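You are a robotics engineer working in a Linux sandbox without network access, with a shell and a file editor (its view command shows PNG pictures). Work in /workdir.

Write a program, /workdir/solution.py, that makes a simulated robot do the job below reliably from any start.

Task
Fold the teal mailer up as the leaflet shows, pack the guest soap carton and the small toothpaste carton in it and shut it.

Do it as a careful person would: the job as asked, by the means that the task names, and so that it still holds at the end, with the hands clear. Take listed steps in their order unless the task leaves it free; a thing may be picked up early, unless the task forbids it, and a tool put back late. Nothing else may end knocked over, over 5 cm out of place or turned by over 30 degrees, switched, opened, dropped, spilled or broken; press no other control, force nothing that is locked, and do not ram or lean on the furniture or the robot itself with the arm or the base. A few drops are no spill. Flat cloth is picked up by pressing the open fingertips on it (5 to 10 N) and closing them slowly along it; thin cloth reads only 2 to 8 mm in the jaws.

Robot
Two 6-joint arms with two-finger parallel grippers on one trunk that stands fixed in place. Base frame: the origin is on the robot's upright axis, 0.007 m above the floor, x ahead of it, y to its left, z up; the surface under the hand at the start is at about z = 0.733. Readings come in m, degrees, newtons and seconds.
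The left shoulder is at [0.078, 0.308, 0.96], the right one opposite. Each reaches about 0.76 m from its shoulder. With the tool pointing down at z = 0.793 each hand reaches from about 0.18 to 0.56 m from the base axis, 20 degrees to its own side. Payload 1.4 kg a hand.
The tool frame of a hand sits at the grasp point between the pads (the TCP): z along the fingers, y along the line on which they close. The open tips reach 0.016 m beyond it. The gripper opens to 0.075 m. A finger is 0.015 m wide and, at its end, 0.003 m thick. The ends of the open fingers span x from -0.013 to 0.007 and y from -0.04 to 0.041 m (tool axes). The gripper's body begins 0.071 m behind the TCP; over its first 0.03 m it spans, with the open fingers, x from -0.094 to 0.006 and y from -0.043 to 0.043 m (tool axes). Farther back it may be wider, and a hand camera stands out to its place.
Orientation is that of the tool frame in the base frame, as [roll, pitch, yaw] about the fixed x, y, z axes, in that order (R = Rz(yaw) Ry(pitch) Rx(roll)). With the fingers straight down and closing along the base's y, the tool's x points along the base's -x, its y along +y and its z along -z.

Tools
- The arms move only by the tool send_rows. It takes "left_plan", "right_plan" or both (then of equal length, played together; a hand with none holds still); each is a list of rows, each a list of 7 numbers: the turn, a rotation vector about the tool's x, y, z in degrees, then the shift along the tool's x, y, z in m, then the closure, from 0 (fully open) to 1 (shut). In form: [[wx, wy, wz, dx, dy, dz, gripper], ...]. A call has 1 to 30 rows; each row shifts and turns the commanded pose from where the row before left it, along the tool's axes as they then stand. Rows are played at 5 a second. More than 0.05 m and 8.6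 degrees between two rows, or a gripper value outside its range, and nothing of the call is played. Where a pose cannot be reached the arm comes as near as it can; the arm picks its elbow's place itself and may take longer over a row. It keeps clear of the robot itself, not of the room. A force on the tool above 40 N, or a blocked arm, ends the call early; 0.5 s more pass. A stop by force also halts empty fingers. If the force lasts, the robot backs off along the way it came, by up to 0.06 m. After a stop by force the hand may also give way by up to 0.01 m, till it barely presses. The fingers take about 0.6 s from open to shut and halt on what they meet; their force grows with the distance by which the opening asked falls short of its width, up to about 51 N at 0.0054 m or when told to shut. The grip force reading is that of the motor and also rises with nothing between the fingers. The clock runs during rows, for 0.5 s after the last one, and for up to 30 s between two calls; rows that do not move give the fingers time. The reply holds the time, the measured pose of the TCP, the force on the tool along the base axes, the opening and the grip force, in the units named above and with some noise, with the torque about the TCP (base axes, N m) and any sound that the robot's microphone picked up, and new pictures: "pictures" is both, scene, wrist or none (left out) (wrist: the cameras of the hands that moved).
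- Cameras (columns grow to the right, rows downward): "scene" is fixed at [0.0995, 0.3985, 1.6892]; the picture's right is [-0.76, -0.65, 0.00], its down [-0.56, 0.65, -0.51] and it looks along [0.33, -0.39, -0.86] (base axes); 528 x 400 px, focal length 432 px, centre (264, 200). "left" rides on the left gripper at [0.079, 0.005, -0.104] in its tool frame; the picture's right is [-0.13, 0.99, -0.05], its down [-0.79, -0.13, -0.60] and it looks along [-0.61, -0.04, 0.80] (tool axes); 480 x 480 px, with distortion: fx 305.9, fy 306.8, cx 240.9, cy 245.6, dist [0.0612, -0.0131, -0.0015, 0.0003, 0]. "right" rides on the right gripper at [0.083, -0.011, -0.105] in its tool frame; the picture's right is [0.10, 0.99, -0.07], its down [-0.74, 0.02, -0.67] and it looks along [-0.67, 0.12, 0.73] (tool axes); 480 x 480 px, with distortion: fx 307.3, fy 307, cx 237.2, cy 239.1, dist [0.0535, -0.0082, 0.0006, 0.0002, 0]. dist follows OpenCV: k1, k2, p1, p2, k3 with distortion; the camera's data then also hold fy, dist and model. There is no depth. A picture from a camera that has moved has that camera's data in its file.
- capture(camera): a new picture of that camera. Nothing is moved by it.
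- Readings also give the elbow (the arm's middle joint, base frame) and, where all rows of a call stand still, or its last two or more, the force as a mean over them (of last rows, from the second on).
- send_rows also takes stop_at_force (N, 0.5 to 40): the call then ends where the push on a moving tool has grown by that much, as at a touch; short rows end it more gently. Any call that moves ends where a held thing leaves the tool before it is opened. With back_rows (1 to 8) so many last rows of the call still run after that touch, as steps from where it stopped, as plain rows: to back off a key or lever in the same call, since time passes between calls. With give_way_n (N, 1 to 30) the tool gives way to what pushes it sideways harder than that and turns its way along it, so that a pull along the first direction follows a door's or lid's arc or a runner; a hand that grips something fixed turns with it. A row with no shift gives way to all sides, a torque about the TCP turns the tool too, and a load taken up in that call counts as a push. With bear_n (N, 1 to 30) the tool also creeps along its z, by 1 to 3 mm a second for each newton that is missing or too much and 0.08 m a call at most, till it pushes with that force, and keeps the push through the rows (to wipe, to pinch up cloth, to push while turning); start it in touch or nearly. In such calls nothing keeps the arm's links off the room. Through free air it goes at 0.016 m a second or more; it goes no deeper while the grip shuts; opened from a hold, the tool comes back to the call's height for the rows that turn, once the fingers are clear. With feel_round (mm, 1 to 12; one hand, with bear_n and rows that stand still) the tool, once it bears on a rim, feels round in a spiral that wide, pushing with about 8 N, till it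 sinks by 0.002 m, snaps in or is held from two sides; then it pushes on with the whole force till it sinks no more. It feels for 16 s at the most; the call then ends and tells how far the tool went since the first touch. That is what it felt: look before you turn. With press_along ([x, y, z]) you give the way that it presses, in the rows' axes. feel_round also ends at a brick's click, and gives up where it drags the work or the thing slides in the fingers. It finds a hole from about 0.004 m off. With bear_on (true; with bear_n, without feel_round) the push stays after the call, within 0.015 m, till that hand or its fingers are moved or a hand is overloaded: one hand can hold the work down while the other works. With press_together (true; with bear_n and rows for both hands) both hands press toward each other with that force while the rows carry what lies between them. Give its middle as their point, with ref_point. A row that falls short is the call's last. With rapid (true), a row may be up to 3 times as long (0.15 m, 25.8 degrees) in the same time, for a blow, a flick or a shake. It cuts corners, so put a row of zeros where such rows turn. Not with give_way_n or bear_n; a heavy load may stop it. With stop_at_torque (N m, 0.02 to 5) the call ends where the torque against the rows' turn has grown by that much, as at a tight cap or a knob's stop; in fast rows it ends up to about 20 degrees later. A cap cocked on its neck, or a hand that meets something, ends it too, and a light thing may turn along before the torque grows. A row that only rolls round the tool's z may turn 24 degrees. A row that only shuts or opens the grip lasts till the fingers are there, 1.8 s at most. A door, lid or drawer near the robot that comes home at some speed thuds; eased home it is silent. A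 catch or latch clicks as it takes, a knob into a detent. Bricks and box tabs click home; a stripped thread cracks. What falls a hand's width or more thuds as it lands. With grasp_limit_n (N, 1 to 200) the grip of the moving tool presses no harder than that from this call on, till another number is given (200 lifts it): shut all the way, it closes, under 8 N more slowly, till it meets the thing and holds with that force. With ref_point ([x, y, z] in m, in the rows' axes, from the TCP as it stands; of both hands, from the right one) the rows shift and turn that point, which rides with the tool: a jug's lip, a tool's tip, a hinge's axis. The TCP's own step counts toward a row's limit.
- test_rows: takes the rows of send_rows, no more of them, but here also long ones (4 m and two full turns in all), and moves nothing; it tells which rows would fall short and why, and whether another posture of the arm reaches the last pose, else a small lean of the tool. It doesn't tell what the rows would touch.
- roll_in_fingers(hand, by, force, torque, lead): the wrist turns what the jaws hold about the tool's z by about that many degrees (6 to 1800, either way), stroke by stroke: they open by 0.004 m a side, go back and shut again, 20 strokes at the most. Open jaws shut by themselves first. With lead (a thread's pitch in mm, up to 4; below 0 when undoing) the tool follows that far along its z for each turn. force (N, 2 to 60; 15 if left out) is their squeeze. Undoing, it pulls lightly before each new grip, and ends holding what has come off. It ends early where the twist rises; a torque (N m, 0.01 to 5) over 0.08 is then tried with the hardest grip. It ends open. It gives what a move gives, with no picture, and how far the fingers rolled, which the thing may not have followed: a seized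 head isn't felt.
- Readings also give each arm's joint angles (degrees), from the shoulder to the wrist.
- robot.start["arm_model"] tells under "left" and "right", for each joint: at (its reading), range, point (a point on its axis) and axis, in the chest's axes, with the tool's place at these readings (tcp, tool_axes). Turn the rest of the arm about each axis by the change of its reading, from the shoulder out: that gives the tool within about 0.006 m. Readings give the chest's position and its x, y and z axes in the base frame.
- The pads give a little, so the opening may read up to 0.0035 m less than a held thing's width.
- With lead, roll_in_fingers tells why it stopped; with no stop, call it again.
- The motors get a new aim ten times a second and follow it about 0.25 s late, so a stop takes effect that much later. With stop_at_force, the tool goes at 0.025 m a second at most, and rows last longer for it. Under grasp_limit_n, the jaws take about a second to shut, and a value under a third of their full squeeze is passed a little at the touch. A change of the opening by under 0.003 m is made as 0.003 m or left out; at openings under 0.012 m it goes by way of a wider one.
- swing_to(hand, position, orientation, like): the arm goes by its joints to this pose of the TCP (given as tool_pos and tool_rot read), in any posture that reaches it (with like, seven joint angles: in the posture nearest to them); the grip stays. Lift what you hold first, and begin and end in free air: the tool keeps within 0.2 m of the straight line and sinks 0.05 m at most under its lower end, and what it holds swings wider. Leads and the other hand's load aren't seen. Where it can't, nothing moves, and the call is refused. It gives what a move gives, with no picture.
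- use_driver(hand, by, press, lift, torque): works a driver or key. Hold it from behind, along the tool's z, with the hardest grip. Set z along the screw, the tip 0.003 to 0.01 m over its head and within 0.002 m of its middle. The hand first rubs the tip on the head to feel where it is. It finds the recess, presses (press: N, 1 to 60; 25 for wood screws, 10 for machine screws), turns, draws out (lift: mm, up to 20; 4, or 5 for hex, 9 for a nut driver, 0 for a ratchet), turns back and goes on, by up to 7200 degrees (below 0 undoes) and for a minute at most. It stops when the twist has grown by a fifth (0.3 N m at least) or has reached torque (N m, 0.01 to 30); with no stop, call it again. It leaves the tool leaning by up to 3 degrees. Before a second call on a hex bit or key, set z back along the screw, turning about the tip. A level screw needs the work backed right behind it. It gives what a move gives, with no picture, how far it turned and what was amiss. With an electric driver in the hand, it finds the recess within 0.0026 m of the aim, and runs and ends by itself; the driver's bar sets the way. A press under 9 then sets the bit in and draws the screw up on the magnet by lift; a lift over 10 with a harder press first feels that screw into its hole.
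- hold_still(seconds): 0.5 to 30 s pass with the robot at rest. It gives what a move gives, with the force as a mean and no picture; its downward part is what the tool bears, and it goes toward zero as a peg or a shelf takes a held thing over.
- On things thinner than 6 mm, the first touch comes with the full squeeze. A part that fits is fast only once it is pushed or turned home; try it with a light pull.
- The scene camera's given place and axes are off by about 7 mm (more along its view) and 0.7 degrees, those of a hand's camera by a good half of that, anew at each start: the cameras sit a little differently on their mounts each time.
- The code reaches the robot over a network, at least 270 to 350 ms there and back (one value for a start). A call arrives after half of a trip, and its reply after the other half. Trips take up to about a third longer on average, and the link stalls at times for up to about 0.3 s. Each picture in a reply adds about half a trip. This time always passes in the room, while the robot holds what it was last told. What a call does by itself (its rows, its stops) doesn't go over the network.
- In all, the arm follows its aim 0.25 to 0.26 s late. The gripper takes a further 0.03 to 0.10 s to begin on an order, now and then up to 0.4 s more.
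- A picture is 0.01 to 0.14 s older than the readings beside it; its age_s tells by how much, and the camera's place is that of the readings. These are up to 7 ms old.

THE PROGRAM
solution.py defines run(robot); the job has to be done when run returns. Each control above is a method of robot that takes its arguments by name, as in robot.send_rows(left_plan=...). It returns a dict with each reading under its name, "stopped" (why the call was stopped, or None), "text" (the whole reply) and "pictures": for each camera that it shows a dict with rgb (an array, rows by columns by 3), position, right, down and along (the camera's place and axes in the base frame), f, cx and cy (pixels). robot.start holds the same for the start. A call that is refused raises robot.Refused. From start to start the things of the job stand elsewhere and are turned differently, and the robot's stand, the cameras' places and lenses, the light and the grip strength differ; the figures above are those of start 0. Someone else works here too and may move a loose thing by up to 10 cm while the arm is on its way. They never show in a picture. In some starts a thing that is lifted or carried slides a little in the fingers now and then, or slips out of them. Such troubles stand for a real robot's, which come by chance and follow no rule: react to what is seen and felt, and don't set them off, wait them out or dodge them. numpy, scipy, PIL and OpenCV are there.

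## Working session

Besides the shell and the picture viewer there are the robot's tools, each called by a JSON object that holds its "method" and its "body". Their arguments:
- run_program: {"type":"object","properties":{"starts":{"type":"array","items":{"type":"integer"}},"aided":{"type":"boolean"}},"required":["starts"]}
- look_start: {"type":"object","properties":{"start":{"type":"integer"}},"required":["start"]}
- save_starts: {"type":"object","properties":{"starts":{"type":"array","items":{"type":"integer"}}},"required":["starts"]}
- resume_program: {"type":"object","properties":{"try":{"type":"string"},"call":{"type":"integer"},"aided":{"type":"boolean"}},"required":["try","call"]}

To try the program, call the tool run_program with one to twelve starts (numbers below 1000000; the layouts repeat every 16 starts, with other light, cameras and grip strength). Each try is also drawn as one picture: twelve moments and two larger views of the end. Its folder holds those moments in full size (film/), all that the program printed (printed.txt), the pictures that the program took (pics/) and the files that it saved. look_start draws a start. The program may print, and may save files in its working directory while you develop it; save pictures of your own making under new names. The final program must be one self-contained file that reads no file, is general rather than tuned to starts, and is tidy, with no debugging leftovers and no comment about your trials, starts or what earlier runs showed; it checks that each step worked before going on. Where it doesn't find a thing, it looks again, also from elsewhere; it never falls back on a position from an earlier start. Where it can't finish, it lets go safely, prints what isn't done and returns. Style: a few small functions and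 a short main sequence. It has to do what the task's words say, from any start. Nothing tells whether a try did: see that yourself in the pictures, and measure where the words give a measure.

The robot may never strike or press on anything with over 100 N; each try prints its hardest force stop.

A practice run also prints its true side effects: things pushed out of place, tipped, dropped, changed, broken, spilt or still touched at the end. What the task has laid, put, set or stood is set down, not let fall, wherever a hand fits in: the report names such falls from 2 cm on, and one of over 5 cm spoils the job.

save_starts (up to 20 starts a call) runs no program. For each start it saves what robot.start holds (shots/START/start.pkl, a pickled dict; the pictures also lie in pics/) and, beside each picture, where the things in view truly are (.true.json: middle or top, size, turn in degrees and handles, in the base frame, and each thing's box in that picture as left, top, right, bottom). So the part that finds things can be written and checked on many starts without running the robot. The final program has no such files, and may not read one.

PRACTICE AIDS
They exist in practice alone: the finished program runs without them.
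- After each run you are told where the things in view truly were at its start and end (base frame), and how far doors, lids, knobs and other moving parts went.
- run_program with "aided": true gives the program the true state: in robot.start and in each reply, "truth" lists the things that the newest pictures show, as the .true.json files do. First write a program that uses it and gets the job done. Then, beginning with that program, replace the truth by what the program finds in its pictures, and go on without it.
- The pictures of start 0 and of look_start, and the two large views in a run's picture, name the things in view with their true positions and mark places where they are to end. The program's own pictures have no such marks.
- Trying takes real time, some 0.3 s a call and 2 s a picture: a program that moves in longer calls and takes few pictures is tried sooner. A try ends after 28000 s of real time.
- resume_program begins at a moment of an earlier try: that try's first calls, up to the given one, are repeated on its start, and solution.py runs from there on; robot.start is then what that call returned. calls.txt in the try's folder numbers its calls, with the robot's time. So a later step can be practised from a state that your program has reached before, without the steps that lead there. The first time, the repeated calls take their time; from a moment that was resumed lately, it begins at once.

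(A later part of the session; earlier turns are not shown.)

```bash
cd /workdir && cat src/c_4ears.py src/c_5sides.py src/c_7main.py src/dev.py; cat all.py e25.py e26.py mk.sh sub.py
```

```text
    # ------------------------------------------------------------ the ears

    def at_front(self, hand, height, gap, force=0):
        """A hand astride the front wall."""
        return self.at([42 * SIGN[hand], -56.6 - gap / 8, height], fork(hand, 25), -force * UP, gap)

    def hold_front(self, hand):
        self.arms.move({hand: [self.at_front(hand, 100, 50)]}, speed=150, rest=2)
        self.see(hand)
        self.arms.move({hand: [self.at_front(hand, 20, 50), self.at_front(hand, 20, 0)]}, rest=6, grasp_limit_n=30)
        self.arms.move({hand: [self.at_front(hand, 19, 0, 10)]})

    def let_go(self, hand):
        """Open the jaws round a wall and draw them up off it."""
        T = self.arms.goal[hand]
        self.arms.move({hand: [Stop(T), Stop(pose(2 * UP) @ T, gap=36)]}, rest=2, grasp_limit_n=200)
        self.arms.move({hand: [Stop(pose(40 * UP) @ T @ pose(-40 * UP))]})

    def fold_ear(self, hand, wall):
        """Push an ear in, far enough for it to spring back to a right angle."""
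        arms, eyes, s, name = self.arms, self.eyes, SIGN[hand], f'{wall} ear{SIDE[hand]}'
        way, low, first, last = {'back': (1, 90, fork(hand, 55, 15), fork(hand, 50, 15)),
                                 'front': (-1, 76, fork(hand, 42, 22), fork(hand, 45))}[wall]
        start, end = np.array([131 * s, low * way, -4]), np.array([128 * s, 90 * way, -4])
        panel = inverse(self.frame) @ eyes.panel(name)
        arms.move({hand: [self.at(apply(panel, start + [out * s, 0, -behind]) + height * UP, first, gap=0)
                          for out, behind, height in ((35, 0, 50), (28, 18, 8), (0, 14, 0))]}, speed=120)
        self.fold(hand, name, [(eyes.angle(name), start, first), (60, start, first), (110, end, last), (160, end, last)], 1)
        arms.robot.hold_still(seconds=2)
        arms.move({hand: [self.at([70 * s, 10 * way, 45], last), self.at([130 * s, 0, 75], last),
                          self.at([170 * s, 0, 90], fork(hand, 30), gap=60)]}, rest=2)
        eyes.expect(name, 88, 8)
        eyes.loosen(1, 1, 3)
        eyes.look(*HANDS)

    def fold_ears(self):
        for hand in 'right', 'left':
            self.hold_front(OTHER[hand])
            self.eyes.loosen(3, 2, 3)
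            self.see(hand)
            for wall in 'back', 'front':
                self.fold_ear(hand, wall)
            if hand == 'right':
                self.let_go('left')
                self.arms.move({'left': [self.at([-170, 0, 90], fork('left', 30), gap=60)]})

    # ------------------------------------------------------------ the side walls

    def at_side(self, hand, gap, back=90, away=0, tip=0, force=0):
        """A hand astride its side's back ear, with the back wall at an angle and the mailer tipped to that side."""
        s = SIGN[hand]
        box = self.eyes.box @ about(PANELS['outer' + SIDE[hand]].hinge, turn([0, tip * s, 0]))
        ear = about(PANELS['back'].hinge, turn([back - 90, 0, 0])) @ pose([89.7 * s, 20, 24], blade(hand, 0, 33))
        return Stop(box @ ear @ pose(-away * UP), -force * UP, gap)

    def hold_side(self, hand):
        """Take hold of the back ear, and set the back wall upright by it."""
        arms, eyes = self.arms, self.eyes
        arms.move({hand: [self.at_side(hand, 50, max(eyes.angle('back'), 80), 75)]}, speed=150, rest=2)
        eyes.loosen(3, 1.5, 3)
        self.see(*HANDS)
        back = eyes.angle('back')
        arms.move({hand: [self.at_side(hand, 50, back, 40), self.at_side(hand, 50, back), self.at_side(hand, 0, back)]},
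                  speed=60, rest=5)
        arms.move({hand: [self.at_side(hand, 0, back + t * (90 - back), force=10 * t) for t in (.25, .5, .75, 1)]}, speed=40)
        eyes.expect('back', 90, 2)

    def raise_side(self, hand):
        """While the other hand tips the mailer, get a finger under the side wall, and stand it up."""
        arms, s, holder = self.arms, SIGN[hand], OTHER[hand]

        def finger(x, z, speed=None):
            return self.at([x * s, -5, z], blade(hand, 50), gap=0, speed=speed)

        arms.move({hand: [finger(200, 110), finger(255, 50)]}, speed=150, rest=2)
        self.eyes.loosen(3, 1.5, 2)
        self.see(hand)
        arms.move({holder: [self.at_side(holder, 0, force=2), self.at_side(holder, 0, tip=7, force=2)]}, rest=2)
        arms.move({hand: [finger(240, 2, 60), finger(212, 2, 50)]})
        arms.move({holder: [self.at_side(holder, 0, force=10)], hand: [finger(206, 22)]}, speed=30)
        self.fold(hand, 'outer' + SIDE[hand], [(0, [206 * s, -5, 20], blade(hand, 50)),
                                               (88, [208 * s, 2, 19], blade(hand, 45, 26))], .7)

    def at_roll(self, hand, x, z, lean, gap, down=1, out=0):
        """Jaws across the side wall, by the place of the inner finger."""
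        s, rot = SIGN[hand], blade(hand, lean, 33)
        return self.at([x * s, 5, z] - rot[:, 1] * s * gap / 2, rot, [out * s, 0, -down], gap)

    def roll_side(self, hand, path):
        """Roll the side wall over the ears with one finger, the other backing it; then draw the tabs into the slots."""
        arms = self.arms
        for spot in path:
            arms.move({hand: [self.at_roll(hand, *spot)]}, speed=40)
        for spot in SEAT_TABS:
            arms.move({hand: [self.at_roll(hand, *spot)]}, speed=10, rest=3)
        self.let_go(hand)

    def has_sprung(self, hand):
        """Whether the side wall has sprung back open."""
        eyes = self.eyes
        for name, angle in ('outer', 90), ('top', 81), ('inner', 99), ('front ear', 90), ('back ear', 90):
            eyes.expect(name + SIDE[hand], angle, 0)
        sprung = {name + SIDE[hand]: angle for name, angle in (('outer', 52), ('top', 54), ('inner', 61))}
        result = eyes.rather(eyes.guess(eyes.box, sprung), eyes.poses, hand)
        for name in sprung if result else ():
            eyes.expect(name, sprung[name], 4)
        eyes.loosen(4, 2, 1)
        eyes.look(hand)
        return result

    def press_tabs(self, hand):
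        """Press on top of the side wall. Tells whether both tabs have clicked."""
        arms = self.arms

        def stop(height, force=0):
            return self.at([84 * SIGN[hand], -12, height], blade(hand, 58, 26), -force * UP, 0)

        arms.move({hand: [stop(95), stop(72)]})
        for force in 15, 22:
            arms.move({hand: [stop(62), stop(63, force)]}, speed=30, rest=3)
            if arms.clicks >= 2:
                break
        arms.move({hand: [stop(66), stop(100)]})
        return arms.clicks >= 2

    def fold_side(self, hand):
        self.hold_side(OTHER[hand])
        self.let_go(hand)
        self.arms.clicks = 0
        self.raise_side(hand)
        self.roll_side(hand, ROLL_OVER + ROLL_DOWN)
        for _ in range(4):
            if not self.has_sprung(hand) and self.press_tabs(hand):
                return
            self.arms.move({hand: [self.at_roll(hand, 66, 105, 0, 75)]}, rest=2)
            self.roll_side(hand, CATCH_SPRUNG + ROLL_DOWN if self.has_sprung(hand) else [(55, 80, 0, 54), *ROLL_DOWN])
        raise Trouble(f'the tabs of the {hand} wall do not go into their slots')

    def fold_sides(self):
        for hand in 'right', 'left':
            self.fold_side(hand)
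        self.let_go('right')
        self.view()


STEPS = (
    ('find the mailer', Job.survey),
    ('make room', Job.make_room),
    ('fold the front and back walls up', Job.fold_walls),
    ('turn the mailer to the robot', Job.face_robot),
    ('fold the ears in', Job.fold_ears),
    ('roll the side walls over', Job.fold_sides),
    ('pack the soap', lambda job: job.pack(SOAP)),
    ('pack the toothpaste', lambda job: job.pack(TOOTHPASTE)),
    ('fold the flap and the wings', Job.fold_lid),
    ('shut the lid', Job.shut_lid),
)

# ======== development harness
import pickle, os, glob, time, traceback
np.set_printoptions(precision=1, suppress=True, linewidth=200)
SHORT={'front wall':'front','back wall':'back','lid':'lid','tuck flap':'flap'}
for s_,S_ in(('right','R'),('left','L')):
    for a_,b_ in(('outer wall','outer'),('wall top','top'),('inner wall','inner'),('front ear','fear'),('back ear','bear'),('lid wing','wing')): SHORT[f'{s_} {a_}']=b_+S_
class Spy:
    def __init__(s,robot,n=0):
        s.r=robot; s.start=robot.start; s.Refused=robot.Refused; s.n=n; s.last=robot.start
    def __getattr__(s,name):
        if name.startswith('__'): raise AttributeError(name)
        def f(**kw):
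            s.n+=1
            r=getattr(s.r,name)(**kw)
            if name!='test_rows':
                s.last=r
                if not dry() and JOB[0]: trace(s,name,kw)
                ex=[l for l in r['text'].split('\n') if l and not l.startswith(('clock','left_','left j','right_','right j','chest','pictures','taken'))]
                if ex or r.get('stopped'): print(f'   [{s.n}] TEXT',ex,*[f'{k}={r[k]}' for k in r if r.get('stopped') and k.startswith(HANDS) and 'left the tool' not in r['stopped'] and k.split('_')[0] in r['stopped'] and 'torque' not in k])
            return r
        return f
TR={}
def trace(spy,name,kw):
    job=JOB[0]; arms=job.arms; F=job.frame; keep=arms.reply; o=[]
    fs=[f.name for f in traceback.extract_stack() if hasattr(Job,f.name) and f.name!='__init__']
    if name=='send_rows':
        arms.reply=spy.last
        for h in HANDS:
            if h+'_plan' in kw: o+=[h[0]+'%.0f,%.0f,%.0f'%tuple((inverse(F)@arms.where(h))[:3,3]),'F%.0f,%.0f,%.0f'%tuple(felt(arms,h)@F[:3,:3]),'w%.0f'%arms.width(h)]
        arms.reply=keep
    v=true_angles(spy); B=true_box(spy); T=things(spy)
    if B is not None: v.update(X=B[0,3],Y=B[1,3],Z=B[2,3],yaw=rotvec(B[:3,:3])[2])
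    if 'teal mailer' in T: v['tilt']=T['teal mailer']['tilt']
    for n,k in('guest soap carton','s'),('small toothpaste carton','p'):
        if n in T: v.update({k+a:1000*c for a,c in zip('xyz',T[n]['centre'])}); v[k+'tilt']=T[n]['tilt']; v[k+'yaw']=T[n]['yaw']
    ch={k:x for k,x in v.items() if abs(x-TR.get(k,0))>(.7 if k[:3] in('top','out') else 1.4)}; TR.update(ch)
    if o or ch:
        with open('trace.txt','a') as f: builtins.print(spy.n,fs[-1] if fs else '',*o,*[f'{k}={x:.0f}' for k,x in sorted(ch.items())],file=f)
def things(spy): return {t['name']:t for t in spy.last.get('truth',[])}
def true_angles(spy): return {SHORT[n[12:]]:t['now'] for n,t in things(spy).items() if 'now' in t}
def true_box(spy):
    T=things(spy); m=T.get('teal mailer')
    A=[];W=[]
    if m: A.append((0,0));W.append(m['centre'])
    for n,p in(('front wall',(0,-56.6)),('back wall',(0,56.6)),('right outer wall',(93,0)),('left outer wall',(-93,0))):
        t=T.get('teal mailer '+n)
        if t:
            A.append(p);W.append(t['pivot'])
    if len(A)<2: return m and pose(np.array(m['centre'])*1000,turn([0,0,m['yaw']]))
    A=np.array(A)@[1,1j]; z=np.mean(W,0)[2]*1000; W=np.array(W)@[1000,1000j,0]
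    r=np.vdot(A-A.mean(),W-W.mean())+(1e4*np.exp(1j*np.radians(m['yaw'])) if m else 0); r/=abs(r); c=W.mean()-r*A.mean()
    return pose([c.real,c.imag,z],turn([0,0,np.degrees(np.angle(r))]))
def show(arms,B,tag,pics=('scene',),hands=HANDS):
    spy=arms.robot
    for c in pics:
        r=spy.capture(camera=c); im=r['pictures'][c]['rgb']
        cv2.imwrite(f'{spy.n:04d}_{tag}_{c}.jpg',(im if c=='scene' else im[::-1,::-1])[...,::-1])
    m=things(spy).get('teal mailer',{})
    print(f'[{spy.n}]',tag,*[f"{h[0]} {apply(inverse(B),arms.where(h)[:3,3])} e{(arms.where(h)-arms.goal[h])[:3,3]@B[:3,:3]} F{np.array(arms.reply[h+'_force'])@B[:3,:3]} w{arms.width(h):.1f}" for h in hands],m.get('centre'),m.get('yaw'),m.get('tilt'),' '.join(f'{k}={v:.0f}' for k,v in sorted(true_angles(spy).items()) if abs(v)>.5))
def felt(arms,h):
    q=joints(h,arms.reading(h))[0]; d=joints(h,arms.command[h])[0]-q-arms.lead[h]*JOINT_FRICTION
    w=1/(JOINT_FRICTION*JOINT_STIFFNESS)
    return np.linalg.lstsq(levers(h,q)*w[:,None],np.radians(d)*JOINT_STIFFNESS*w,rcond=None)[0]
def balls(h,T,gap=75):
    q=joints(h,T)[0]; d=np.array([cos(q[0]),sin(q[0]),0]); k=[shoulder(h)+20*d]
    for L,a in zip((UPPER_ARM,FOREARM,WRIST_LINK),(q[1],q[1]+q[2]-ELBOW_BEND,q[1]+q[2]+q[3])): k.append(k[-1]+L*(sin(a)*d+[0,0,cos(a)]))
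    W=pose(k[3],turn([0,0,q[0]])@turn([0,q[1:4].sum(),0])); g=gap/2
    H=np.array([(80,0,-123,17),(40,0,-125,6),(10,0,-127,6),(-45,0,-135,32),(-45,0,-180,34)]+[(x,s*y,z,r) for s in(1,-1) for x,y,z,r in[(-5,g+3,-15,8),(-14,g+5,-38,13),(-10,g+3,-60,15),(-55,g+3,-65,15),(-15,20,-92,23),(-72,20,-88,23)]])
    out=[(*apply(W,p[:3]),p[3]) for p in[(-65,0,0,44),(0,0,-74,42)]]+[(*(k[1]+(k[2]-k[1])*t+[0,0,40*(1-t)]),50) for t in np.linspace(0,.8,6)]
    return np.r_[np.c_[apply(T,H[:,:3]),H[:,3]],out]
BALL='cam stalk stalk body wrist'.split()+2*'tip fing fing2 fback base baseb'.split()+['motor','j4']+['fore']*6
def clearance(T,gap,table):
    b={h:balls(h,T[h],gap[h]) for h in HANDS}; L,R=b['left'],b['right']; o={}
    d=np.linalg.norm(L[:,None,:3]-R[:,:3],axis=-1)-L[:,3,None]-R[:,3]; i,j=divmod(d.argmin(),len(R)); o['arms']=(d.min()-15,BALL[i]+'-'+BALL[j])
    for h in HANDS:
        c=b[h]; d=np.linalg.norm(np.maximum(0,[c[:,0]-168,abs(c[:,1])-380,800-c[:,2],c[:,2]-915]),axis=0)-c[:,3]; o[h[0]+'body']=(d.min()-5,BALL[d.argmin()])
        d=c[:,2]-c[:,3]-table; d[[5,11]]=99; o[h[0]+'table']=(d.min()-5,BALL[d.argmin()])
        q,room=joints(h,T[h]); o[h[0]+'reach']=(room-2,str(q.round()))
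    return o
DENSE=np.r_[RIM-RIM_OUT*.7,[p for p in np.mgrid[-224:225:8,-116:286:8,:1].reshape(3,-1).T]]; DENSE=DENSE[panel_at(DENSE)>=0]; DENSE_P=panel_at(DENSE)
def touches(T,gap,x):
    o={}; W=place(panel_poses(Tracker.box_of(x),x[6:22])[DENSE_P],DENSE)
    for h in HANDS:
        X,Y,S=(apply(inverse(T[h]),W)*[1,1,-1]).T; Y=abs(Y); k=[0,23,51,71,87]; g=gap[h]/2
        D={'fing':np.max([X-5,np.interp(S,k,[-6,-25,-51,-72,-90])-X,g-Y,Y-g-np.interp(S,k,[2.7,6.5,16,25,25]),25-S,S-87],0),
           'body':np.max([X-5,-95-X,Y-43,87-S,S-117],0),'cyl':np.max([np.hypot(X+45,Y)-32,117-S,S-200],0)}
        for n,b in zip(BALL,balls(h,T[h])):
            if n in('cam','stalk','motor','j4','fore'): D[n]=np.minimum(D.get(n,99),np.linalg.norm(W-b[:3],axis=1)-b[3])
        for n,d in D.items():
            for i in set(DENSE_P[d<float(os.environ.get('M',-.5))]): o[f'{h[0]} {n}/{NAMES[i]}']=(d[DENSE_P==i].min(),'')
    return o
class Fake:
    Refused=KeyError
    def __init__(s,start,table):
        s.start=dict(start); s.state=dict(start); s.table=table; s.n=0; s.rows=0; s.gap={h:75 for h in HANDS}
        s.T={h:Arms(s).reading(h) for h in HANDS}; s.G=dict(s.T)
    def out(s):
        s.n+=1
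        for h in HANDS:
            t=s.T[h]@TIP_TO_TCP; s.state.update({h+'_tool_pos':t[:3,3]/1000,h+'_tool_rot':Rotation.from_matrix(t[:3,:3]).as_euler('xyz',degrees=True),h+'_gripper_width':s.gap[h]/1000})
        return dict(s.state,text='',stopped=None)
    def swing_to(s,hand,position,orientation):
        s.T[hand]=pose(np.array(position)*1000,Rotation.from_euler('xyz',orientation,degrees=True).as_matrix())@inverse(TIP_TO_TCP); return s.out()
    def send_rows(s,**k):
        w={}
        for i in range(len(k.get('left_plan') or k['right_plan'])):
            s.rows+=1
            for h in HANDS:
                if h+'_plan' in k:
                    r=np.array(k[h+'_plan'][i]); s.T[h]=s.T[h]@TIP_TO_TCP@pose(r[3:6]*1000,turn(r[:3]))@inverse(TIP_TO_TCP); s.gap[h]=75*(1-r[6])
                    if np.linalg.norm(r[:3])>8.6 or np.linalg.norm(r[3:6])>.05: print('ROW TOO LONG',r)
                    s.G[h]=GOALS[h].pop(0) if GOALS[h] else s.G[h]
            x=EYES[0].x; last=i==len(k.get('left_plan') or k['right_plan'])-1; same=np.allclose(x,getattr(s,'x',x)) or i>12
            for n,v in [x for x in clearance(s.T,s.gap,s.table).items() if 'table' not in x[0]]+list(clearance(s.G,s.gap,s.table).items())+(list(touches(s.G,s.gap,x).items()) if last or same else []):
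                if v[0]<w.get(n,(0,))[0]: w[n]=(round(v[0]),v[1],i)
        GOALS['left'].clear(); GOALS['right'].clear()
        s.x=x.copy()
        old=getattr(s,'old',{}); new={n:v for n,v in w.items() if n not in old or s.n-old[n][1]>3 or v[0]<old[n][0]-5}
        s.old={**old,**{n:(v[0] if n in new else old[n][0],s.n) for n,v in w.items()}}
        if new: print(f'  !! call {s.n+1} {sys._getframe(5).f_code.co_name}','; '.join(f'{n} {v[1]} {v[0]} @{v[2]}' for n,v in new.items()))
        return s.out()
    def capture(s,**k): return s.out()
    hold_still=capture
def is_dry(arms): return isinstance(arms.robot.r,Fake)
GOALS={h:[] for h in HANDS}; _row=Arms.step
def _logged(self,hand,stop): GOALS[hand].append(stop.pose); return _row(self,hand,stop)
Arms.step=_logged
EYES=[None]; _init=Tracker.__init__
def _noted(self,arms): _init(self,arms); EYES[0]=self
Tracker.__init__=_noted
def overlay(tr,view,x=None,k=1):
    x=tr.x if x is None else x
    i,flat,px,n=tr.edges(view,x); d=teal_edges(view,px,n,2) if len(i) else []
    im=cv2.resize(np.uint8(view.rgb),None,fx=k,fy=k,interpolation=cv2.INTER_CUBIC)
    for p,e in zip(px,d): cv2.circle(im,tuple(np.int32(np.round((p+.5)*k-.5))),1,(255,255,0) if np.isfinite(e) else (255,0,0),-1)
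    return (im if view.name=='scene' else im[::-1,::-1])[...,::-1]
CFG={'pics':True}
_look=Tracker.look
def _dev_look(self,*cams,**k):
    spy=self.arms.robot
    if not isinstance(spy,Spy): return _look(self,*cams,**k)
    if is_dry(self.arms): return True
    before=(self.x.copy(),self.cov.copy())
    ok=_look(self,*cams,**k); vs=self.views; B=true_box(spy); A=true_angles(spy)
    name=lambda n:n.replace('front ear','fear').replace('back ear','bear').replace('+','R').replace('-','L')
    ang=' '.join(f"{name(n)}={self.angle(n):.0f}/{A.get(name(n),np.nan):.0f}" for n in NAMES[1:] if abs(self.angle(n)-A.get(name(n),self.angle(n)))>3 or abs(self.angle(n)-LASTA.get(n,0))>2.5)
    LASTA.update({n:self.angle(n) for n in NAMES[1:] if name(n)+'=' in ang})
    print(f'[{spy.n}] look'+('' if ok else ' FAILED'),*[v.name[0]+'%d/%d'%self.support([v],self.x) for v in vs],self.x[[0,1,5]].round().astype(int),'' if B is None else f'err{(self.x[:3]-B[:3,3]).round().astype(int)}',ang)
    for v in vs: cv2.imwrite(f'{spy.n:04d}_{v.name}.jpg',overlay(self,v))
    pickle.dump((before,[(v.name,v.lens,v.joints,v.gaps) for v in vs],self.mount,dict(self.arms.force),k,A,B),open(f'look{spy.n:04d}.pkl','wb'))
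    return ok
LASTA={}
Tracker.look=_dev_look
_search=Tracker.search
def _dev_search(self,span,swivel):
    if isinstance(self.arms.robot,Spy) and is_dry(self.arms):
        if swivel>100: B=true_box(self.arms.robot); self.x[:3]=B[:3,3]; self.x[5]=rotvec(B[:3,:3])[2]
        return
    _search(self,span,swivel)
Tracker.search=_dev_search
def save(job,name):
    r=job.arms.robot; job.arms.robot=None; rep=job.arms.reply; job.arms.reply=None
    pickle.dump(({k:({tuple(c):T for c,T in v.items()} if k=='cartons' else v) for k,v in vars(job).items() if k not in('arms','eyes')},vars(job.arms),{k:v for k,v in vars(job.eyes).items() if k not in('arms','views')},r.n,LASTA),open(f'ck_{name}.pkl','wb'))
    job.arms.robot=r; job.arms.reply=rep; print(f'== ck {name} call {r.n}')
def load(robot,run,name):
    a,b,c,n,l=pickle.load(open(f'/workdir/runs/{run}/ck_{name}.pkl','rb'))
    job=Job(Spy(robot,n)); vars(job).update(a); vars(job.arms).update({k:v for k,v in b.items() if v is not None}); vars(job.eyes).update(c); LASTA.update(l)
    if isinstance(robot,Fake): robot.T=dict(job.arms.command); robot.G=dict(job.arms.goal); robot.gap=dict(job.arms.gap); robot.n=n-1; robot.table=job.eyes.x[2]-1.5; job.arms.reply=robot.out()
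    return job
def rep(job,tag,h,off=(0,0,0)):
    arms=job.arms; F=job.frame
    if is_dry(arms): return
    B=true_box(arms.robot)
    print(arms.robot.n,tag,apply(inverse(F)@arms.where(h),off),'F',felt(arms,h)@F[:3,:3],*[f'{k}={v:.0f}' for k,v in sorted(true_angles(arms.robot).items()) if abs(v-LASTT.get(k,0))>.9],'' if B is None else (inverse(F)@B)[:3,3].round().astype(int))
    LASTT.update({k:v for k,v in true_angles(arms.robot).items() if abs(v-LASTT.get(k,0))>.9})
LASTT={}
JOB=[None]; _jinit=Job.__init__; _move=Arms.move
def _jnoted(self,robot): _jinit(self,robot); JOB[0]=self
Job.__init__=_jnoted
import sys
def _dev_move(self,paths,**k):
    _move(self,paths,**k); f=sys._getframe(1).f_code.co_name
    if f in CFG.get('rep',()):
        h=list(paths)[-1]
        if f in CFG.get('shoot',()): [self.robot.capture(camera=c) for c in HANDS]
        rep(JOB[0],f'{f[:7]} {h[0]} w{self.width(h):.0f}',h)
Arms.move=_dev_move

CNAME={SOAP:'guest soap carton',TOOTHPASTE:'small toothpaste carton'}
def dry(): return JOB[0] is not None and is_dry(JOB[0].arms)
_tm=TableMap.__init__; _fc=find_carton; _rather=Tracker.rather; _holds=Job.holds; _tabs=Job.press_tabs
def _dev_tm(self,eyes,hand):
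    if dry(): self.level=eyes.x[2]-1.5; self.bare=np.ones(GRID.shape[:2],bool); return
    _tm(self,eyes,hand)
    if JOB[0]:
        spy=eyes.arms.robot; self.truth=things(spy); self.n=spy.n
        pickle.dump((eyes.x,eyes.mount,hand,{k:v for k,v in eyes.arms.reply.items() if k!='pictures'},spy.last),open(f'map{spy.n:04d}.pkl','wb'))
TableMap.__init__=_dev_tm
def find_carton(maps,carton):
    if dry():
        if JOB[0].cartons.get(carton) is not None: return JOB[0].cartons[carton]
        t=things(JOB[0].arms.robot)[CNAME[carton]]; return pose([*np.array(t['centre'][:2])*1000,maps[0].level],turn([0,0,t['yaw']]))
    o=[]
    for m in maps:
        b=m.match(carton); t=m.truth.get(CNAME[carton]); e=None if t is None else np.array(b[2:])-np.array(t['centre'][:2])*1000
        o.append(f"{b[0]:.2f}"+(f"{e.round().astype(int)}{(b[1]-t['yaw']+90)%180-90:.0f}" if t and np.linalg.norm(e)<50 else 'x'))
    print(f'[{maps[-1].n}]',carton.name[:5],*o)
    return _fc(maps,carton)
def _dev_rather(self,*a):
    if dry(): return sys._getframe(1).f_code.co_name!='has_sprung'
    r=_rather(self,*a); print(f'[{self.arms.robot.n}] rather',r,np.int32(self.votes)); return r
Tracker.rather=_dev_rather
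Job.holds=lambda self,h,c: dry() or _holds(self,h,c) or bool(print(f'[{self.arms.robot.n}] NOT HELD',c.name,self.arms.width(h)))
def _dev_tabs(self,h):
    if dry(): self.arms.clicks=2
    return _tabs(self,h)
Job.press_tabs=_dev_tabs
def steps(job,first=0,last=99):
    for i,(name,step) in list(enumerate(STEPS))[first:last+1]:
        step(job); save(job,str(i+1))

import builtins
def print(*a):
    if dry(): return builtins.print(*a)
    with open('log.txt','a') as f: builtins.print(*a,file=f)
def run(robot):
    try: main(robot)
    except Exception as e:
        t=traceback.extract_tb(e.__traceback__); m=('EXC',repr(e),[(f.name,f.lineno) for f in t[2:]]); print(*m)
        if not dry():
            builtins.print(*m)
            for c in ('scene',*HANDS): robot.capture(camera=c)
def auto(robot,run,name):
    here=Arms(robot); best=[]
    for d in glob.glob(f'/workdir/runs/{run}_*/ck_{name}.pkl'):
        b=pickle.load(open(d,'rb'))[1]; best.append((sum(np.linalg.norm((b['command'][h]-here.reading(h))[:3,3]) for h in HANDS),d.split('/')[-2]))
    t=robot.start['clock']
    for e,d in sorted(best):
        n=pickle.load(open(f'/workdir/runs/{d}/ck_{name}.pkl','rb'))[3]
        if abs(robot.start['chest position'][2])>0 and clock_of(d,n,t): return load(robot,d,name)
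def clock_of(d,n,t):
    for l in open(f'/workdir/runs/{d}/calls.txt'):
        w=re.findall(r'[\d.]+',l)
        if w and w[0]==str(n): return abs(float(w[1])-t)<1.5
def main(robot):
    steps(Job(Spy(robot)))
def main(robot):
    job=auto(robot,'064','5'); steps(job,5)
def main(robot):
    job=auto(robot,'064','5'); hand='right'
    job.hold_side('left'); job.let_go(hand); job.raise_side(hand); save(job,'up')
    job.roll_side(hand,ROLL_OVER+ROLL_DOWN); save(job,'rolled')
    if not job.has_sprung(hand): job.press_tabs(hand)
#!/bin/sh
cat src/[a-c]_*.py src/dev.py "$1" > solution.py; python3 -c "import solution"
def sub(f,a,b):
    f='/workdir/src/'+[n for n in __import__('os').listdir('/workdir/src') if f in n][0]
    s=open(f).read(); assert s.count(a)>=1,(f,a); open(f,'w').write(s.replace(a,b))
```

```bash
cd /workdir && cat src/b_vision.py
```

```text
# ---------------------------------------------------------------- the mailer's shape

Panel = namedtuple('Panel', 'parent hinge axis outline')
HALF_BOARD = 1.5


def mirrored(points):
    return [(-x, y) for x, y in points[::-1]]


def mailer_panels():
    """The panels of the flat blank. Names that end in + lie on its right, those in - on its left."""
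    panels = {}
    for name, parent, y, half in [
            ('floor', None, 0, [(93, -56.6), (93, 56.6)]),
            ('front', 'floor', -56.6, [(3.5, -109.7), (7.8, -113.5), (9, -118), (89.7, -118), (89.7, -56.6)]),
            ('back', 'floor', 56.6, [(89.7, 56.6), (89.7, 119.9)]),
            ('lid', 'back', 119.9, [(82.3, 119.9), (82.3, 229.5)]),
            ('flap', 'lid', 229.5, [(78, 229.5), (77, 267), (74, 277), (67, 284), (57, 286.5)])]:
        panels[name] = Panel(parent, np.array([0, y, 0]), np.array([np.sign(y), 0, 0]), half + mirrored(half))
    for side, sign, flip in ('+', 1, list), ('-', -1, mirrored):
        for name, parent, x, outline in [
                ('outer', 'floor', 93, [(93, -58), (156.3, -58), (156.3, 58), (93, 58)]),
                ('top', 'outer' + side, 156.3, [(156.3, -53.5), (163, -53.5), (163, 53.5), (156.3, 53.5)]),
                ('inner', 'top' + side, 163, [(163, -53.5), (225, -50.5), (225, 50.5), (163, 53.5)]),
                ('front ear', 'front', 89.7,
                 [(89.7, -117), (119, -115), (143.5, -99), (143.5, -63), (140, -60), (89.7, -60)]),
                ('back ear', 'back', 89.7, [(89.7, 60), (140, 60), (143.5, 63), (143.5, 99), (119, 115), (89.7, 117)]),
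                ('wing', 'lid', 82.3,
                 [(82.3, 123), (96, 125), (110, 134), (124, 149), (137, 170), (137, 204), (82.3, 223)])]:
            panels[name + side] = Panel(parent, np.array([sign * x, 0, 0]), np.array([0, -sign, 0]), flip(outline))
    return panels


PANELS = mailer_panels()
NAMES = list(PANELS)


def draw_blank():
    """Which panel lies where on the flat blank, in half millimetres round the floor's middle; -1 for none."""
    chart = np.full((1281, 1281), -1, np.int16)
    for i, panel in enumerate(PANELS.values()):
        cv2.fillPoly(chart, [np.int32(np.round(np.array(panel.outline) * 2 + 640))], i)
    return chart


BLANK = draw_blank()


def panel_at(points):
    cells = np.clip(np.round(points[..., :2] * 2 + 640), 0, 1280).astype(int)
    return BLANK[cells[..., 1], cells[..., 0]]


def rim_points():
    """Points along all the panels' edges: their panel, their place and the way out of the panel."""
    found = []
    for i, panel in enumerate(PANELS.values()):
        corners = np.c_[panel.outline, np.zeros(len(panel.outline))]
        for a, b in zip(corners, np.roll(corners, -1, 0)):
            n = int(np.linalg.norm(b - a) / 5)
            found += [(i, a + (b - a) * (k + .5) / n, unit(np.cross(b - a, [0, 0, 1]))) for k in range(n)]
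    return map(np.array, zip(*found))


RIM_PANEL, RIM, RIM_OUT = rim_points()
RIM_CUT = panel_at(RIM + RIM_OUT * 1.2) < 0
FACE = np.array([p for p in np.mgrid[-216:217:24, -110:280:24, :1].reshape(3, -1).T if panel_at(p) >= 0])


def panel_poses(box, angles):
    """For each panel, the pose that takes it from the flat blank to its place."""
    poses = [box]
    for panel, angle in zip(list(PANELS.values())[1:], angles):
        poses.append(poses[NAMES.index(panel.parent)] @ about(panel.hinge, turn(panel.axis * angle)))
    return np.array(poses)


def place(poses, points):
    return np.einsum('nij,nj->ni', poses[:, :3, :3], points) + poses[:, :3, 3]


def first_hit(poses, eye, points, skip):
    """At what share of the way from the eye to each point the first panel other than skip is met."""
    nearest = np.full(len(points), np.inf)
    for i, T in enumerate(poses):
        start, ends = apply(inverse(T), eye), apply(inverse(T), points)
        share = start[2] / (start[2] - ends[:, 2] + 1e-9)
        met = (share > 0) & (skip != i) & (panel_at(start + (ends - start) * share[:, None]) == i)
        nearest[met] = np.minimum(nearest, share)[met]
    return nearest


# ---------------------------------------------------------------- pictures

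def arm_balls(hand, T, gap):
    """Balls (x, y, z, radius) that cover a hand and its arm."""
    balls = [(*CAMERA, 19), (45, 0, -125, 9), (15, 0, -127, 9), (-45, 0, -135, 38), (-45, 0, -180, 40)]
    for side in 1, -1:
        balls += [(x, side * (gap / 2 + y), z, r) for x, y, z, r in
                  [(0, 2, -4, 7), (-4, 3, -15, 12), (-11, 6, -32, 19), (-12, 12, -58, 24), (-52, 8, -62, 26)]]
        balls += [(-15, side * 24, -92, 28), (-72, side * 24, -90, 28)]
    q = joints(hand, T)[0]
    out, up = np.array([cos(q[0]), sin(q[0]), 0]), np.array([0, 0, 1])
    elbow = shoulder(hand) + (20 + UPPER_ARM * sin(q[1])) * out + UPPER_ARM * cos(q[1]) * up
    wrist = pose(apply(T, -WRIST_TO_TIP), turn([0, 0, q[0]]) @ turn([0, q[1:4].sum(), 0]))
    links = [apply(wrist, [-65, 0, 0]), *np.linspace(apply(wrist, [0, 0, -WRIST_LINK]), elbow + 40 * up, 6),
             *np.linspace(elbow, shoulder(hand), 6)]
    balls = np.array(balls)
    return np.r_[np.c_[apply(T, balls[:, :3]), balls[:, 3]], np.c_[links, np.full(len(links), 46)]]


class View:
    """A picture with its lens and its camera's pose."""

    def __init__(self, name, picture):
        self.name, self.lens, self.rgb = name, picture, picture['rgb'].astype(np.float32)
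        axes = Rotation.from_matrix(np.c_[picture['right'], picture['down'], picture['along']]).as_matrix()
        self.camera = pose(np.array(picture['position']) * 1000, axes)
        red, self.green, _ = cv2.split(cv2.GaussianBlur(self.rgb, (0, 0), .7))
        self.tint = self.green - red
        self.teal = self.tint > .3 * self.green + 4

    def pixels(self, points, camera=None):
        local = apply(inverse(self.camera if camera is None else camera), points)
        x, y = np.moveaxis(np.clip(local[..., :2] / np.maximum(local[..., 2:], 1e-3), -1.2, 1.2), -1, 0)
        k1, k2, p1, p2, _ = self.lens.get('dist', np.zeros(5))
        r = x * x + y * y
        gain = 1 + k1 * r + k2 * r * r
        x, y = x * gain + 2 * p1 * x * y + p2 * (r + 2 * x * x), y * gain + p1 * (r + 2 * y * y) + 2 * p2 * x * y
        f = self.lens['f']
        return np.stack([self.lens['cx'] + f * x, self.lens['cy'] + self.lens.get('fy', f) * y], -1)

    def outline(self, poses):
        """For each pixel, 1 where a panel would cover it."""
        cover = np.zeros(self.teal.shape, np.float32)
        for i, T in enumerate(poses):
            cv2.fillPoly(cover, [np.int32(self.pixels(apply(T, RIM[RIM_PANEL == i])).round())], 1)
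        return cover

    def shows(self, pixels, margin=4):
        return ((pixels > margin) & (pixels < np.array(self.tint.shape[::-1]) - 1 - margin)).all(-1)


def sample(image, pixels):
    return map_coordinates(image, [pixels[..., 1], pixels[..., 0]], np.float32, order=1, mode='nearest')


def teal_edges(view, pixels, normals, reach):
    """How far along each normal the nearest edge from teal to something else lies; inf where there is none."""
    steps = np.arange(-np.ceil(np.max(reach)) - 3, np.ceil(np.max(reach)) + 3.1, .25)
    line = pixels[:, None] + normals[:, None] * steps[:, None]
    tint, teal = sample(view.tint, line), sample(view.teal, line) > .5
    drop = (tint[:, :-8] - tint[:, 8:])[:, 7:-7]
    peak = (drop[:, 1:-1] >= drop[:, :-2]) & (drop[:, 1:-1] > drop[:, 2:])
    edge = peak & teal[:, 2:-22] & (drop[:, 1:-1] > .3 * tint[:, 2:-22] + 2)
    edge &= (np.reshape(reach, (-1, 1)) < 9) | ~teal[:, 24:]
    away = np.where(edge, steps[12:-12], np.inf)
    away = away[np.arange(len(away)), abs(away).argmin(1)]
    return np.where(abs(away) <= reach, away, np.inf)


def camera_mount(view, tips, gap):
    """The camera's pose on its hand, corrected by where the picture shows the fingertips."""
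    points, along = [], []
    for side in 1, -1:
        corners = np.array([(-24.8, 0, -23), (-6.5, 0, 0), (5, 0, 0), (5, 2.7, 0), (5.3, 6.6, -23)])
        corners = (corners + [0, gap / 2, 0]) * [1, side, 1]
        for a, b, n in zip(corners, corners[1:], (6, 2, 3, 8)):
            points += list(np.linspace(a, b, n + 2)[1:-1])
            along += [(b - a) * side / 100] * n
    points, given, shift = np.array(points), inverse(tips) @ view.camera, np.zeros(3)
    for reach in 20, 14, 8, 4, 3:
        pixels = view.pixels(points + shift, given)
        normals = unit(view.pixels(points + shift + along, given) - pixels) @ [[0, -1], [1, 0]]
        steps = np.arange(-reach - 1, reach + 1.1, .25)
        grey = sample(view.green, pixels[:, None] + normals[:, None] * steps[:, None])
        seen = pixels + normals * steps[4:-4][(grey[:, 8:] - grey[:, :-8]).argmax(1), None]
        shift = least_squares(lambda s: np.r_[((view.pixels(points + s, given) - seen) * normals).sum(1), s / 4],
                              shift, loss='cauchy', f_scale=max(.7, reach / 4)).x
    return pose(-shift) @ given


class Tracker:
    """A Kalman filter over the mailer's pose and creases and the errors of the arms and of the scene camera."""

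    BOX, CREASES, SCENE = slice(0, 6), slice(6, 22), slice(22, 28)
    ZERO, PLAY = {'left': slice(28, 34), 'right': slice(34, 40)}, {'left': slice(40, 46), 'right': slice(46, 52)}
    PLAY_SIZE = np.array([.15, .2, .2, .4, .4, .4])

    def __init__(self, arms):
        self.arms = arms
        self.x = np.r_[400, 0, 740, 0, 0, -90, np.zeros(46)]
        self.cov = np.diag(np.r_[12, 12, 8, .01, .01, 3, np.full(16, .05), [.7] * 3, 6, 6, 10,
                                 np.full(12, 1.6), self.PLAY_SIZE, self.PLAY_SIZE] ** 2)
        self.mount = {}

    @staticmethod
    def box_of(x):
        return pose(x[:3], turn([0, 0, x[5]]) @ turn([x[3], x[4], 0]))

    @property
    def box(self):
        return self.box_of(self.x)

    def angle(self, name):
        return self.x[5 + NAMES.index(name)]

    @property
    def poses(self):
        return panel_poses(self.box, self.x[self.CREASES])

    def panel(self, name):
        return self.poses[NAMES.index(name)]

    def reset(self, index, value, doubt):
        self.cov[index], self.cov[:, index] = 0, 0
        index = np.arange(len(self.x))[index]
        self.x[index], self.cov[index, index] = value, np.square(doubt)

    def expect(self, name, angle, doubt):
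        """Take a crease to be at an angle; with no doubt it is fixed there."""
        self.reset(5 + NAMES.index(name), angle, doubt + .05)

    def loosen(self, shift, swivel, creases=0):
        """Allow for the mailer having slid, and its loose creases having moved."""
        doubt = np.r_[shift, shift, 0, 0, 0, swivel, creases * (self.cov.diagonal()[self.CREASES] > .003), np.zeros(30)]
        self.cov += np.diag(doubt ** 2)

    def shoot(self, name):
        arms = self.arms
        view = View(name, arms.robot.capture(camera=name)['pictures'][name])
        view.given = view.camera
        view.joints = {h: joints(h, arms.reading(h))[0] for h in HANDS}
        view.gaps = {h: arms.width(h) for h in HANDS}
        if name in HANDS and name not in self.mount:
            self.mount[name] = camera_mount(view, arms.reading(name), arms.width(name))
        view.camera = self.camera_of(view, self.x)
        return view

    def hand_of(self, view, hand, x):
        return forward(hand, view.joints[hand] + x[self.ZERO[hand]] + x[self.PLAY[hand]])

    def camera_of(self, view, x):
        if view.name == 'scene':
            return view.given @ pose(x[self.SCENE][3:], turn(x[self.SCENE][:3]))
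        return self.hand_of(view, view.name, x) @ self.mount[view.name]

    def balls(self, view):
        return np.vstack([arm_balls(h, self.hand_of(view, h, self.x), view.gaps[h])[3 * (h == view.name):] for h in HANDS])

    def unhidden(self, view, points):
        """Which points no arm hides."""
        balls, eye = self.balls(view), view.camera[:3, 3]
        rays, centres = points - eye, balls[:, :3] - eye
        share = np.clip(rays @ centres.T / (rays ** 2).sum(1)[:, None], 0, 1)
        return (np.linalg.norm(rays[:, None] * share[..., None] - centres, axis=-1) > balls[:, 3]).all(1)

    def edges(self, view, x):
        """The rim points that should show as edges: their numbers, places on the blank, pixels and normals."""
        view.camera, poses = self.camera_of(view, x), panel_poses(self.box_of(x), x[self.CREASES])
        eye, own = view.camera[:3, 3], poses[RIM_PANEL]
        to_eye = unit(np.einsum('nji,nj->ni', own[:, :3, :3], eye - place(own, RIM)))
        flat = RIM + np.sign(to_eye) * [0, 0, HALF_BOARD]
        points, cut_shows = place(own, flat), (to_eye * RIM_OUT).sum(1)
        pixels, scale = view.pixels(points), view.lens['f'] / np.linalg.norm(points - eye, axis=1)
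        along = unit(view.pixels(place(own, flat + np.cross([0, 0, 1], RIM_OUT))) - pixels)
        normals = along @ [[0, 1], [-1, 0]] * np.sign(to_eye[:, 2:])
        beside = np.c_[normals, np.zeros(len(RIM))] @ view.camera[:3, :3].T * (2 + 2 / scale)[:, None]
        keep = view.shows(pixels) & self.unhidden(view, points) & (abs(to_eye[:, 2]) * scale > .12)
        keep &= np.minimum(first_hit(poses, eye, points, RIM_PANEL), first_hit(poses, eye, points - beside, RIM_PANEL)) > .995
        keep &= np.isinf(first_hit(poses, eye, points + beside, RIM_PANEL)) | RIM_CUT & (cut_shows * scale > .3)
        return np.flatnonzero(keep), flat[keep], pixels[keep], normals[keep]

    def support(self, views, x, name=None):
        """How many of the edge points, of one panel or of all, the pictures confirm, and how many they should."""
        found = due = 0
        for view in views:
            index, _, pixels, normals = self.edges(view, x)
            own = np.full(len(index), True) if name is None else RIM_PANEL[index] == NAMES.index(name)
            found += np.isfinite(teal_edges(view, pixels[own], normals[own], 2)).sum()
            due += own.sum()
        return found, due

    def fit(self, views):
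        """Match the edges over and over, each time in a narrower band."""
        x, prior = self.x.copy(), np.linalg.inv(self.cov)
        for band in 3, 2, 1.3, .8, .5, .3, .15, 0, 0:
            found = [self.edges(view, x) for view in views]

            def across(state):
                poses = panel_poses(self.box_of(state), state[self.CREASES])
                return np.concatenate([(v.pixels(place(poses[RIM_PANEL[i]], flat), self.camera_of(v, state)) * n).sum(1)
                                       for v, (i, flat, _, n) in zip(views, found)])

            slopes = (np.array([across(x + d) for d in np.eye(len(x)) / 100]) - across(x)).T * 100
            doubt = np.sqrt((slopes @ self.cov * slopes).sum(1))
            reach = 3 + band * np.minimum(doubt, 16)
            parts = np.split(reach, np.cumsum([len(f[0]) for f in found]))
            away = np.concatenate([teal_edges(v, f[2], f[3], r) for v, f, r in zip(views, found, parts) if len(r)] + [[]])
            seen = np.isfinite(away)
            slopes, away, scale, step = slopes[seen], away[seen], reach[seen] / 4, np.zeros(len(x))
            for _ in range(4):
                weights = .25 / (scale ** 2 + (away - slopes @ step) ** 2) * np.maximum(scale, 1)
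                information = prior + slopes.T * weights @ slopes
                step = np.linalg.solve(information, slopes.T @ (weights * away) + prior @ (self.x - x))
            x += step
        return x, np.linalg.inv(information)

    def evidence(self, view):
        """For each pixel: 1 where it is teal, 0 where an arm may hide the mailer, else -1."""
        bare = np.float32(~view.teal)
        for *centre, radius in self.balls(view):
            depth = apply(inverse(view.camera), centre)[2]
            if depth > 2 * radius:
                cv2.circle(bare, np.int32(view.pixels(centre)), int(view.lens['f'] * radius / depth), 0, -1)
        return view.teal - bare

    def guess(self, box, angles):
        return panel_poses(box, [angles.get(name, self.angle(name)) for name in NAMES[1:]])

    def rather(self, poses, others, *cameras):
        """Whether new pictures show the mailer's outline with one set of panel poses rather than with another."""
        views = [self.shoot(name) for name in cameras]
        self.votes = [(self.evidence(view) * (view.outline(poses) - view.outline(others))).sum() for view in views]
        return sum(self.votes) > 0

    def search(self, span, swivel):
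        """Find the mailer anew: where, near its last place, its panels best cover the scene picture's teal."""
        view = self.shoot('scene')
        evidence = cv2.blur(self.evidence(view), (9, 9))
        evidence[[0, -1]], evidence[:, [0, -1]] = 0, 0
        shape = place(panel_poses(np.eye(4), self.x[self.CREASES])[panel_at(FACE)], FACE)
        spots = self.x[:3] + np.mgrid[-span:span:10, -span:span:10, :1].reshape(3, -1).T
        best = (-np.inf,)
        for heading in self.x[5] + np.arange(-swivel, swivel, 5):
            pixels = view.pixels(spots[:, None] + shape @ turn([0, 0, heading]).T)
            scores = cv2.remap(evidence, np.float32(pixels), None, cv2.INTER_NEAREST).mean(1)
            best = max(best, (scores.max(), *spots[scores.argmax(), :2], heading))
        self.reset([0, 1, 5], best[1:], [10, 10, 3])

    def look(self, *cameras):
        """Take pictures and fit the state to them. Tells whether they bear it out; if not, it is left as it was."""
        for hand in set(cameras) & set(HANDS):
            self.reset(self.PLAY[hand], 0, self.PLAY_SIZE * (1 + np.linalg.norm(self.arms.force[hand]) / 10))
        self.views = [self.shoot(name) for name in cameras]
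        x, cov = self.fit(self.views)
        found, due = self.support(self.views, x)
        if found < .55 * due + 5:
            return False
        self.x, self.cov = x, cov
        for hand in HANDS:
            if not self.arms.force[hand].any():
                self.arms.correct(hand, x[self.ZERO[hand]] + x[self.PLAY[hand]])
        return True


# ---------------------------------------------------------------- the table and the cartons

Carton = namedtuple('Carton', 'name length width redness')
SOAP, TOOTHPASTE = Carton('soap', 78, 50, .15), Carton('toothpaste', 105, 28, -.15)
CELL = 2.5
GRID = np.moveaxis(np.mgrid[130:730:CELL, -800:800:CELL, :1][..., 0], 0, -1)


def disc(radius):
    return cv2.getStructuringElement(cv2.MORPH_ELLIPSE, (int(radius / CELL) * 2 + 1,) * 2)


def mean_over(image, shape):
    return cv2.filter2D(np.float32(image), -1, np.float32(shape / shape.sum()))


class TableMap:
    """A hand's picture laid out on the table: how much redder than the table each cell is, and how rough."""

    def __init__(self, eyes, hand):
        view = eyes.shoot(hand)
        self.level = eyes.x[2] - HALF_BOARD
        low, high = (np.float32(view.pixels(GRID + [0, 0, self.level + height])) for height in (1, 19))
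        coarse = GRID[2::4, 2::4] + [0, 0, self.level + 19]
        points = coarse.reshape(-1, 3)
        free = eyes.unhidden(view, points) & np.isinf(first_hit(eyes.poses, view.camera[:3, 3], points, -1))
        free = np.kron(free.reshape(coarse.shape[:2]), np.ones((4, 4), bool)) & view.shows(high)
        self.known = cv2.erode(np.uint8(free), disc(5)) > 0
        light = np.log(cv2.GaussianBlur(view.rgb, (0, 0), 1.2) + 8)
        low, high = (cv2.remap(light, pixels, None, cv2.INTER_LINEAR, borderMode=cv2.BORDER_REPLICATE) for pixels in (low, high))
        self.rough = (cv2.morphologyEx(high, cv2.MORPH_GRADIENT, disc(3)).max(2) > .09) & self.known
        bare = self.known & (cv2.dilate(np.uint8(self.rough), disc(8)) == 0)
        self.bare = bare & (abs(high - np.median(high[bare], 0)).max(2) < .6) if bare.any() else bare
        table = mean_over(high @ [1, -.6, -.4] * self.bare, disc(110)) / (mean_over(self.bare, disc(110)) + 1e-4)
        self.redness = np.array([low, high]) @ [1, -.6, -.4] - table

    def match(self, carton):
        """Score, heading and place of the best printed patch of a carton's size and tint with bare table round it."""
        x, y = np.mgrid[-95:96:CELL, -95:96:CELL]
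        ring = abs(np.hypot(x, y) - 83) < 12
        clutter = 1 - mean_over(self.bare, ring) / (mean_over(self.known, ring) + .03)
        foot, top = np.interp(self.redness / carton.redness, [.1, 1, 5, 7], [0, 1, 1, -1]) * self.known
        solid = np.minimum(abs(foot), abs(top))
        best = (-np.inf,)
        for heading in range(-90, 90, 5):
            out = np.maximum(abs(x * cos(heading) + y * sin(heading)) - carton.length / 2,
                             abs(y * cos(heading) - x * sin(heading)) - carton.width / 2)
            inside, rim = np.clip(.5 - out / 4, 0, 1), np.clip(2 - abs(out - 7) / 3, 0, 1)
            score = mean_over(top + solid + self.rough, inside) / 2 - mean_over(solid, rim) - clutter
            best = max(best, (score.max(), heading, *GRID.reshape(-1, 3)[score.argmax(), :2]))
        return best


def find_carton(maps, carton):
    """The carton's pose on the table by the map that shows it best, or None."""
    score, heading, x, y = max(table.match(carton) for table in maps)
    return pose([x, y, maps[0].level], turn([0, 0, heading])) if score > .45 else None


def bench_top(maps, middle):
    """The bare part of the bench: in each map, the smooth patch that most overlaps what is known to be bench."""
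    top = np.zeros(GRID.shape[:2], bool)
    for table in 2 * maps:
        _, patches = cv2.connectedComponents(np.uint8(table.bare))
        votes = np.bincount(patches[table.bare & (top | (abs(GRID - middle)[..., :2] < [60, 330]).all(-1))], minlength=1)
        if votes.max() > 500:
            top |= patches == votes.argmax()
    return top


def free_spot(bare, allowed, wish):
    """The allowed spot nearest to the wished one that has bare bench all round."""
    cost = flat_distance(GRID, wish) - 3000 * mean_over(bare, disc(60)) * allowed
    return GRID.reshape(-1, 3)[cost.argmin()] + [0, 0, wish[2]]
```

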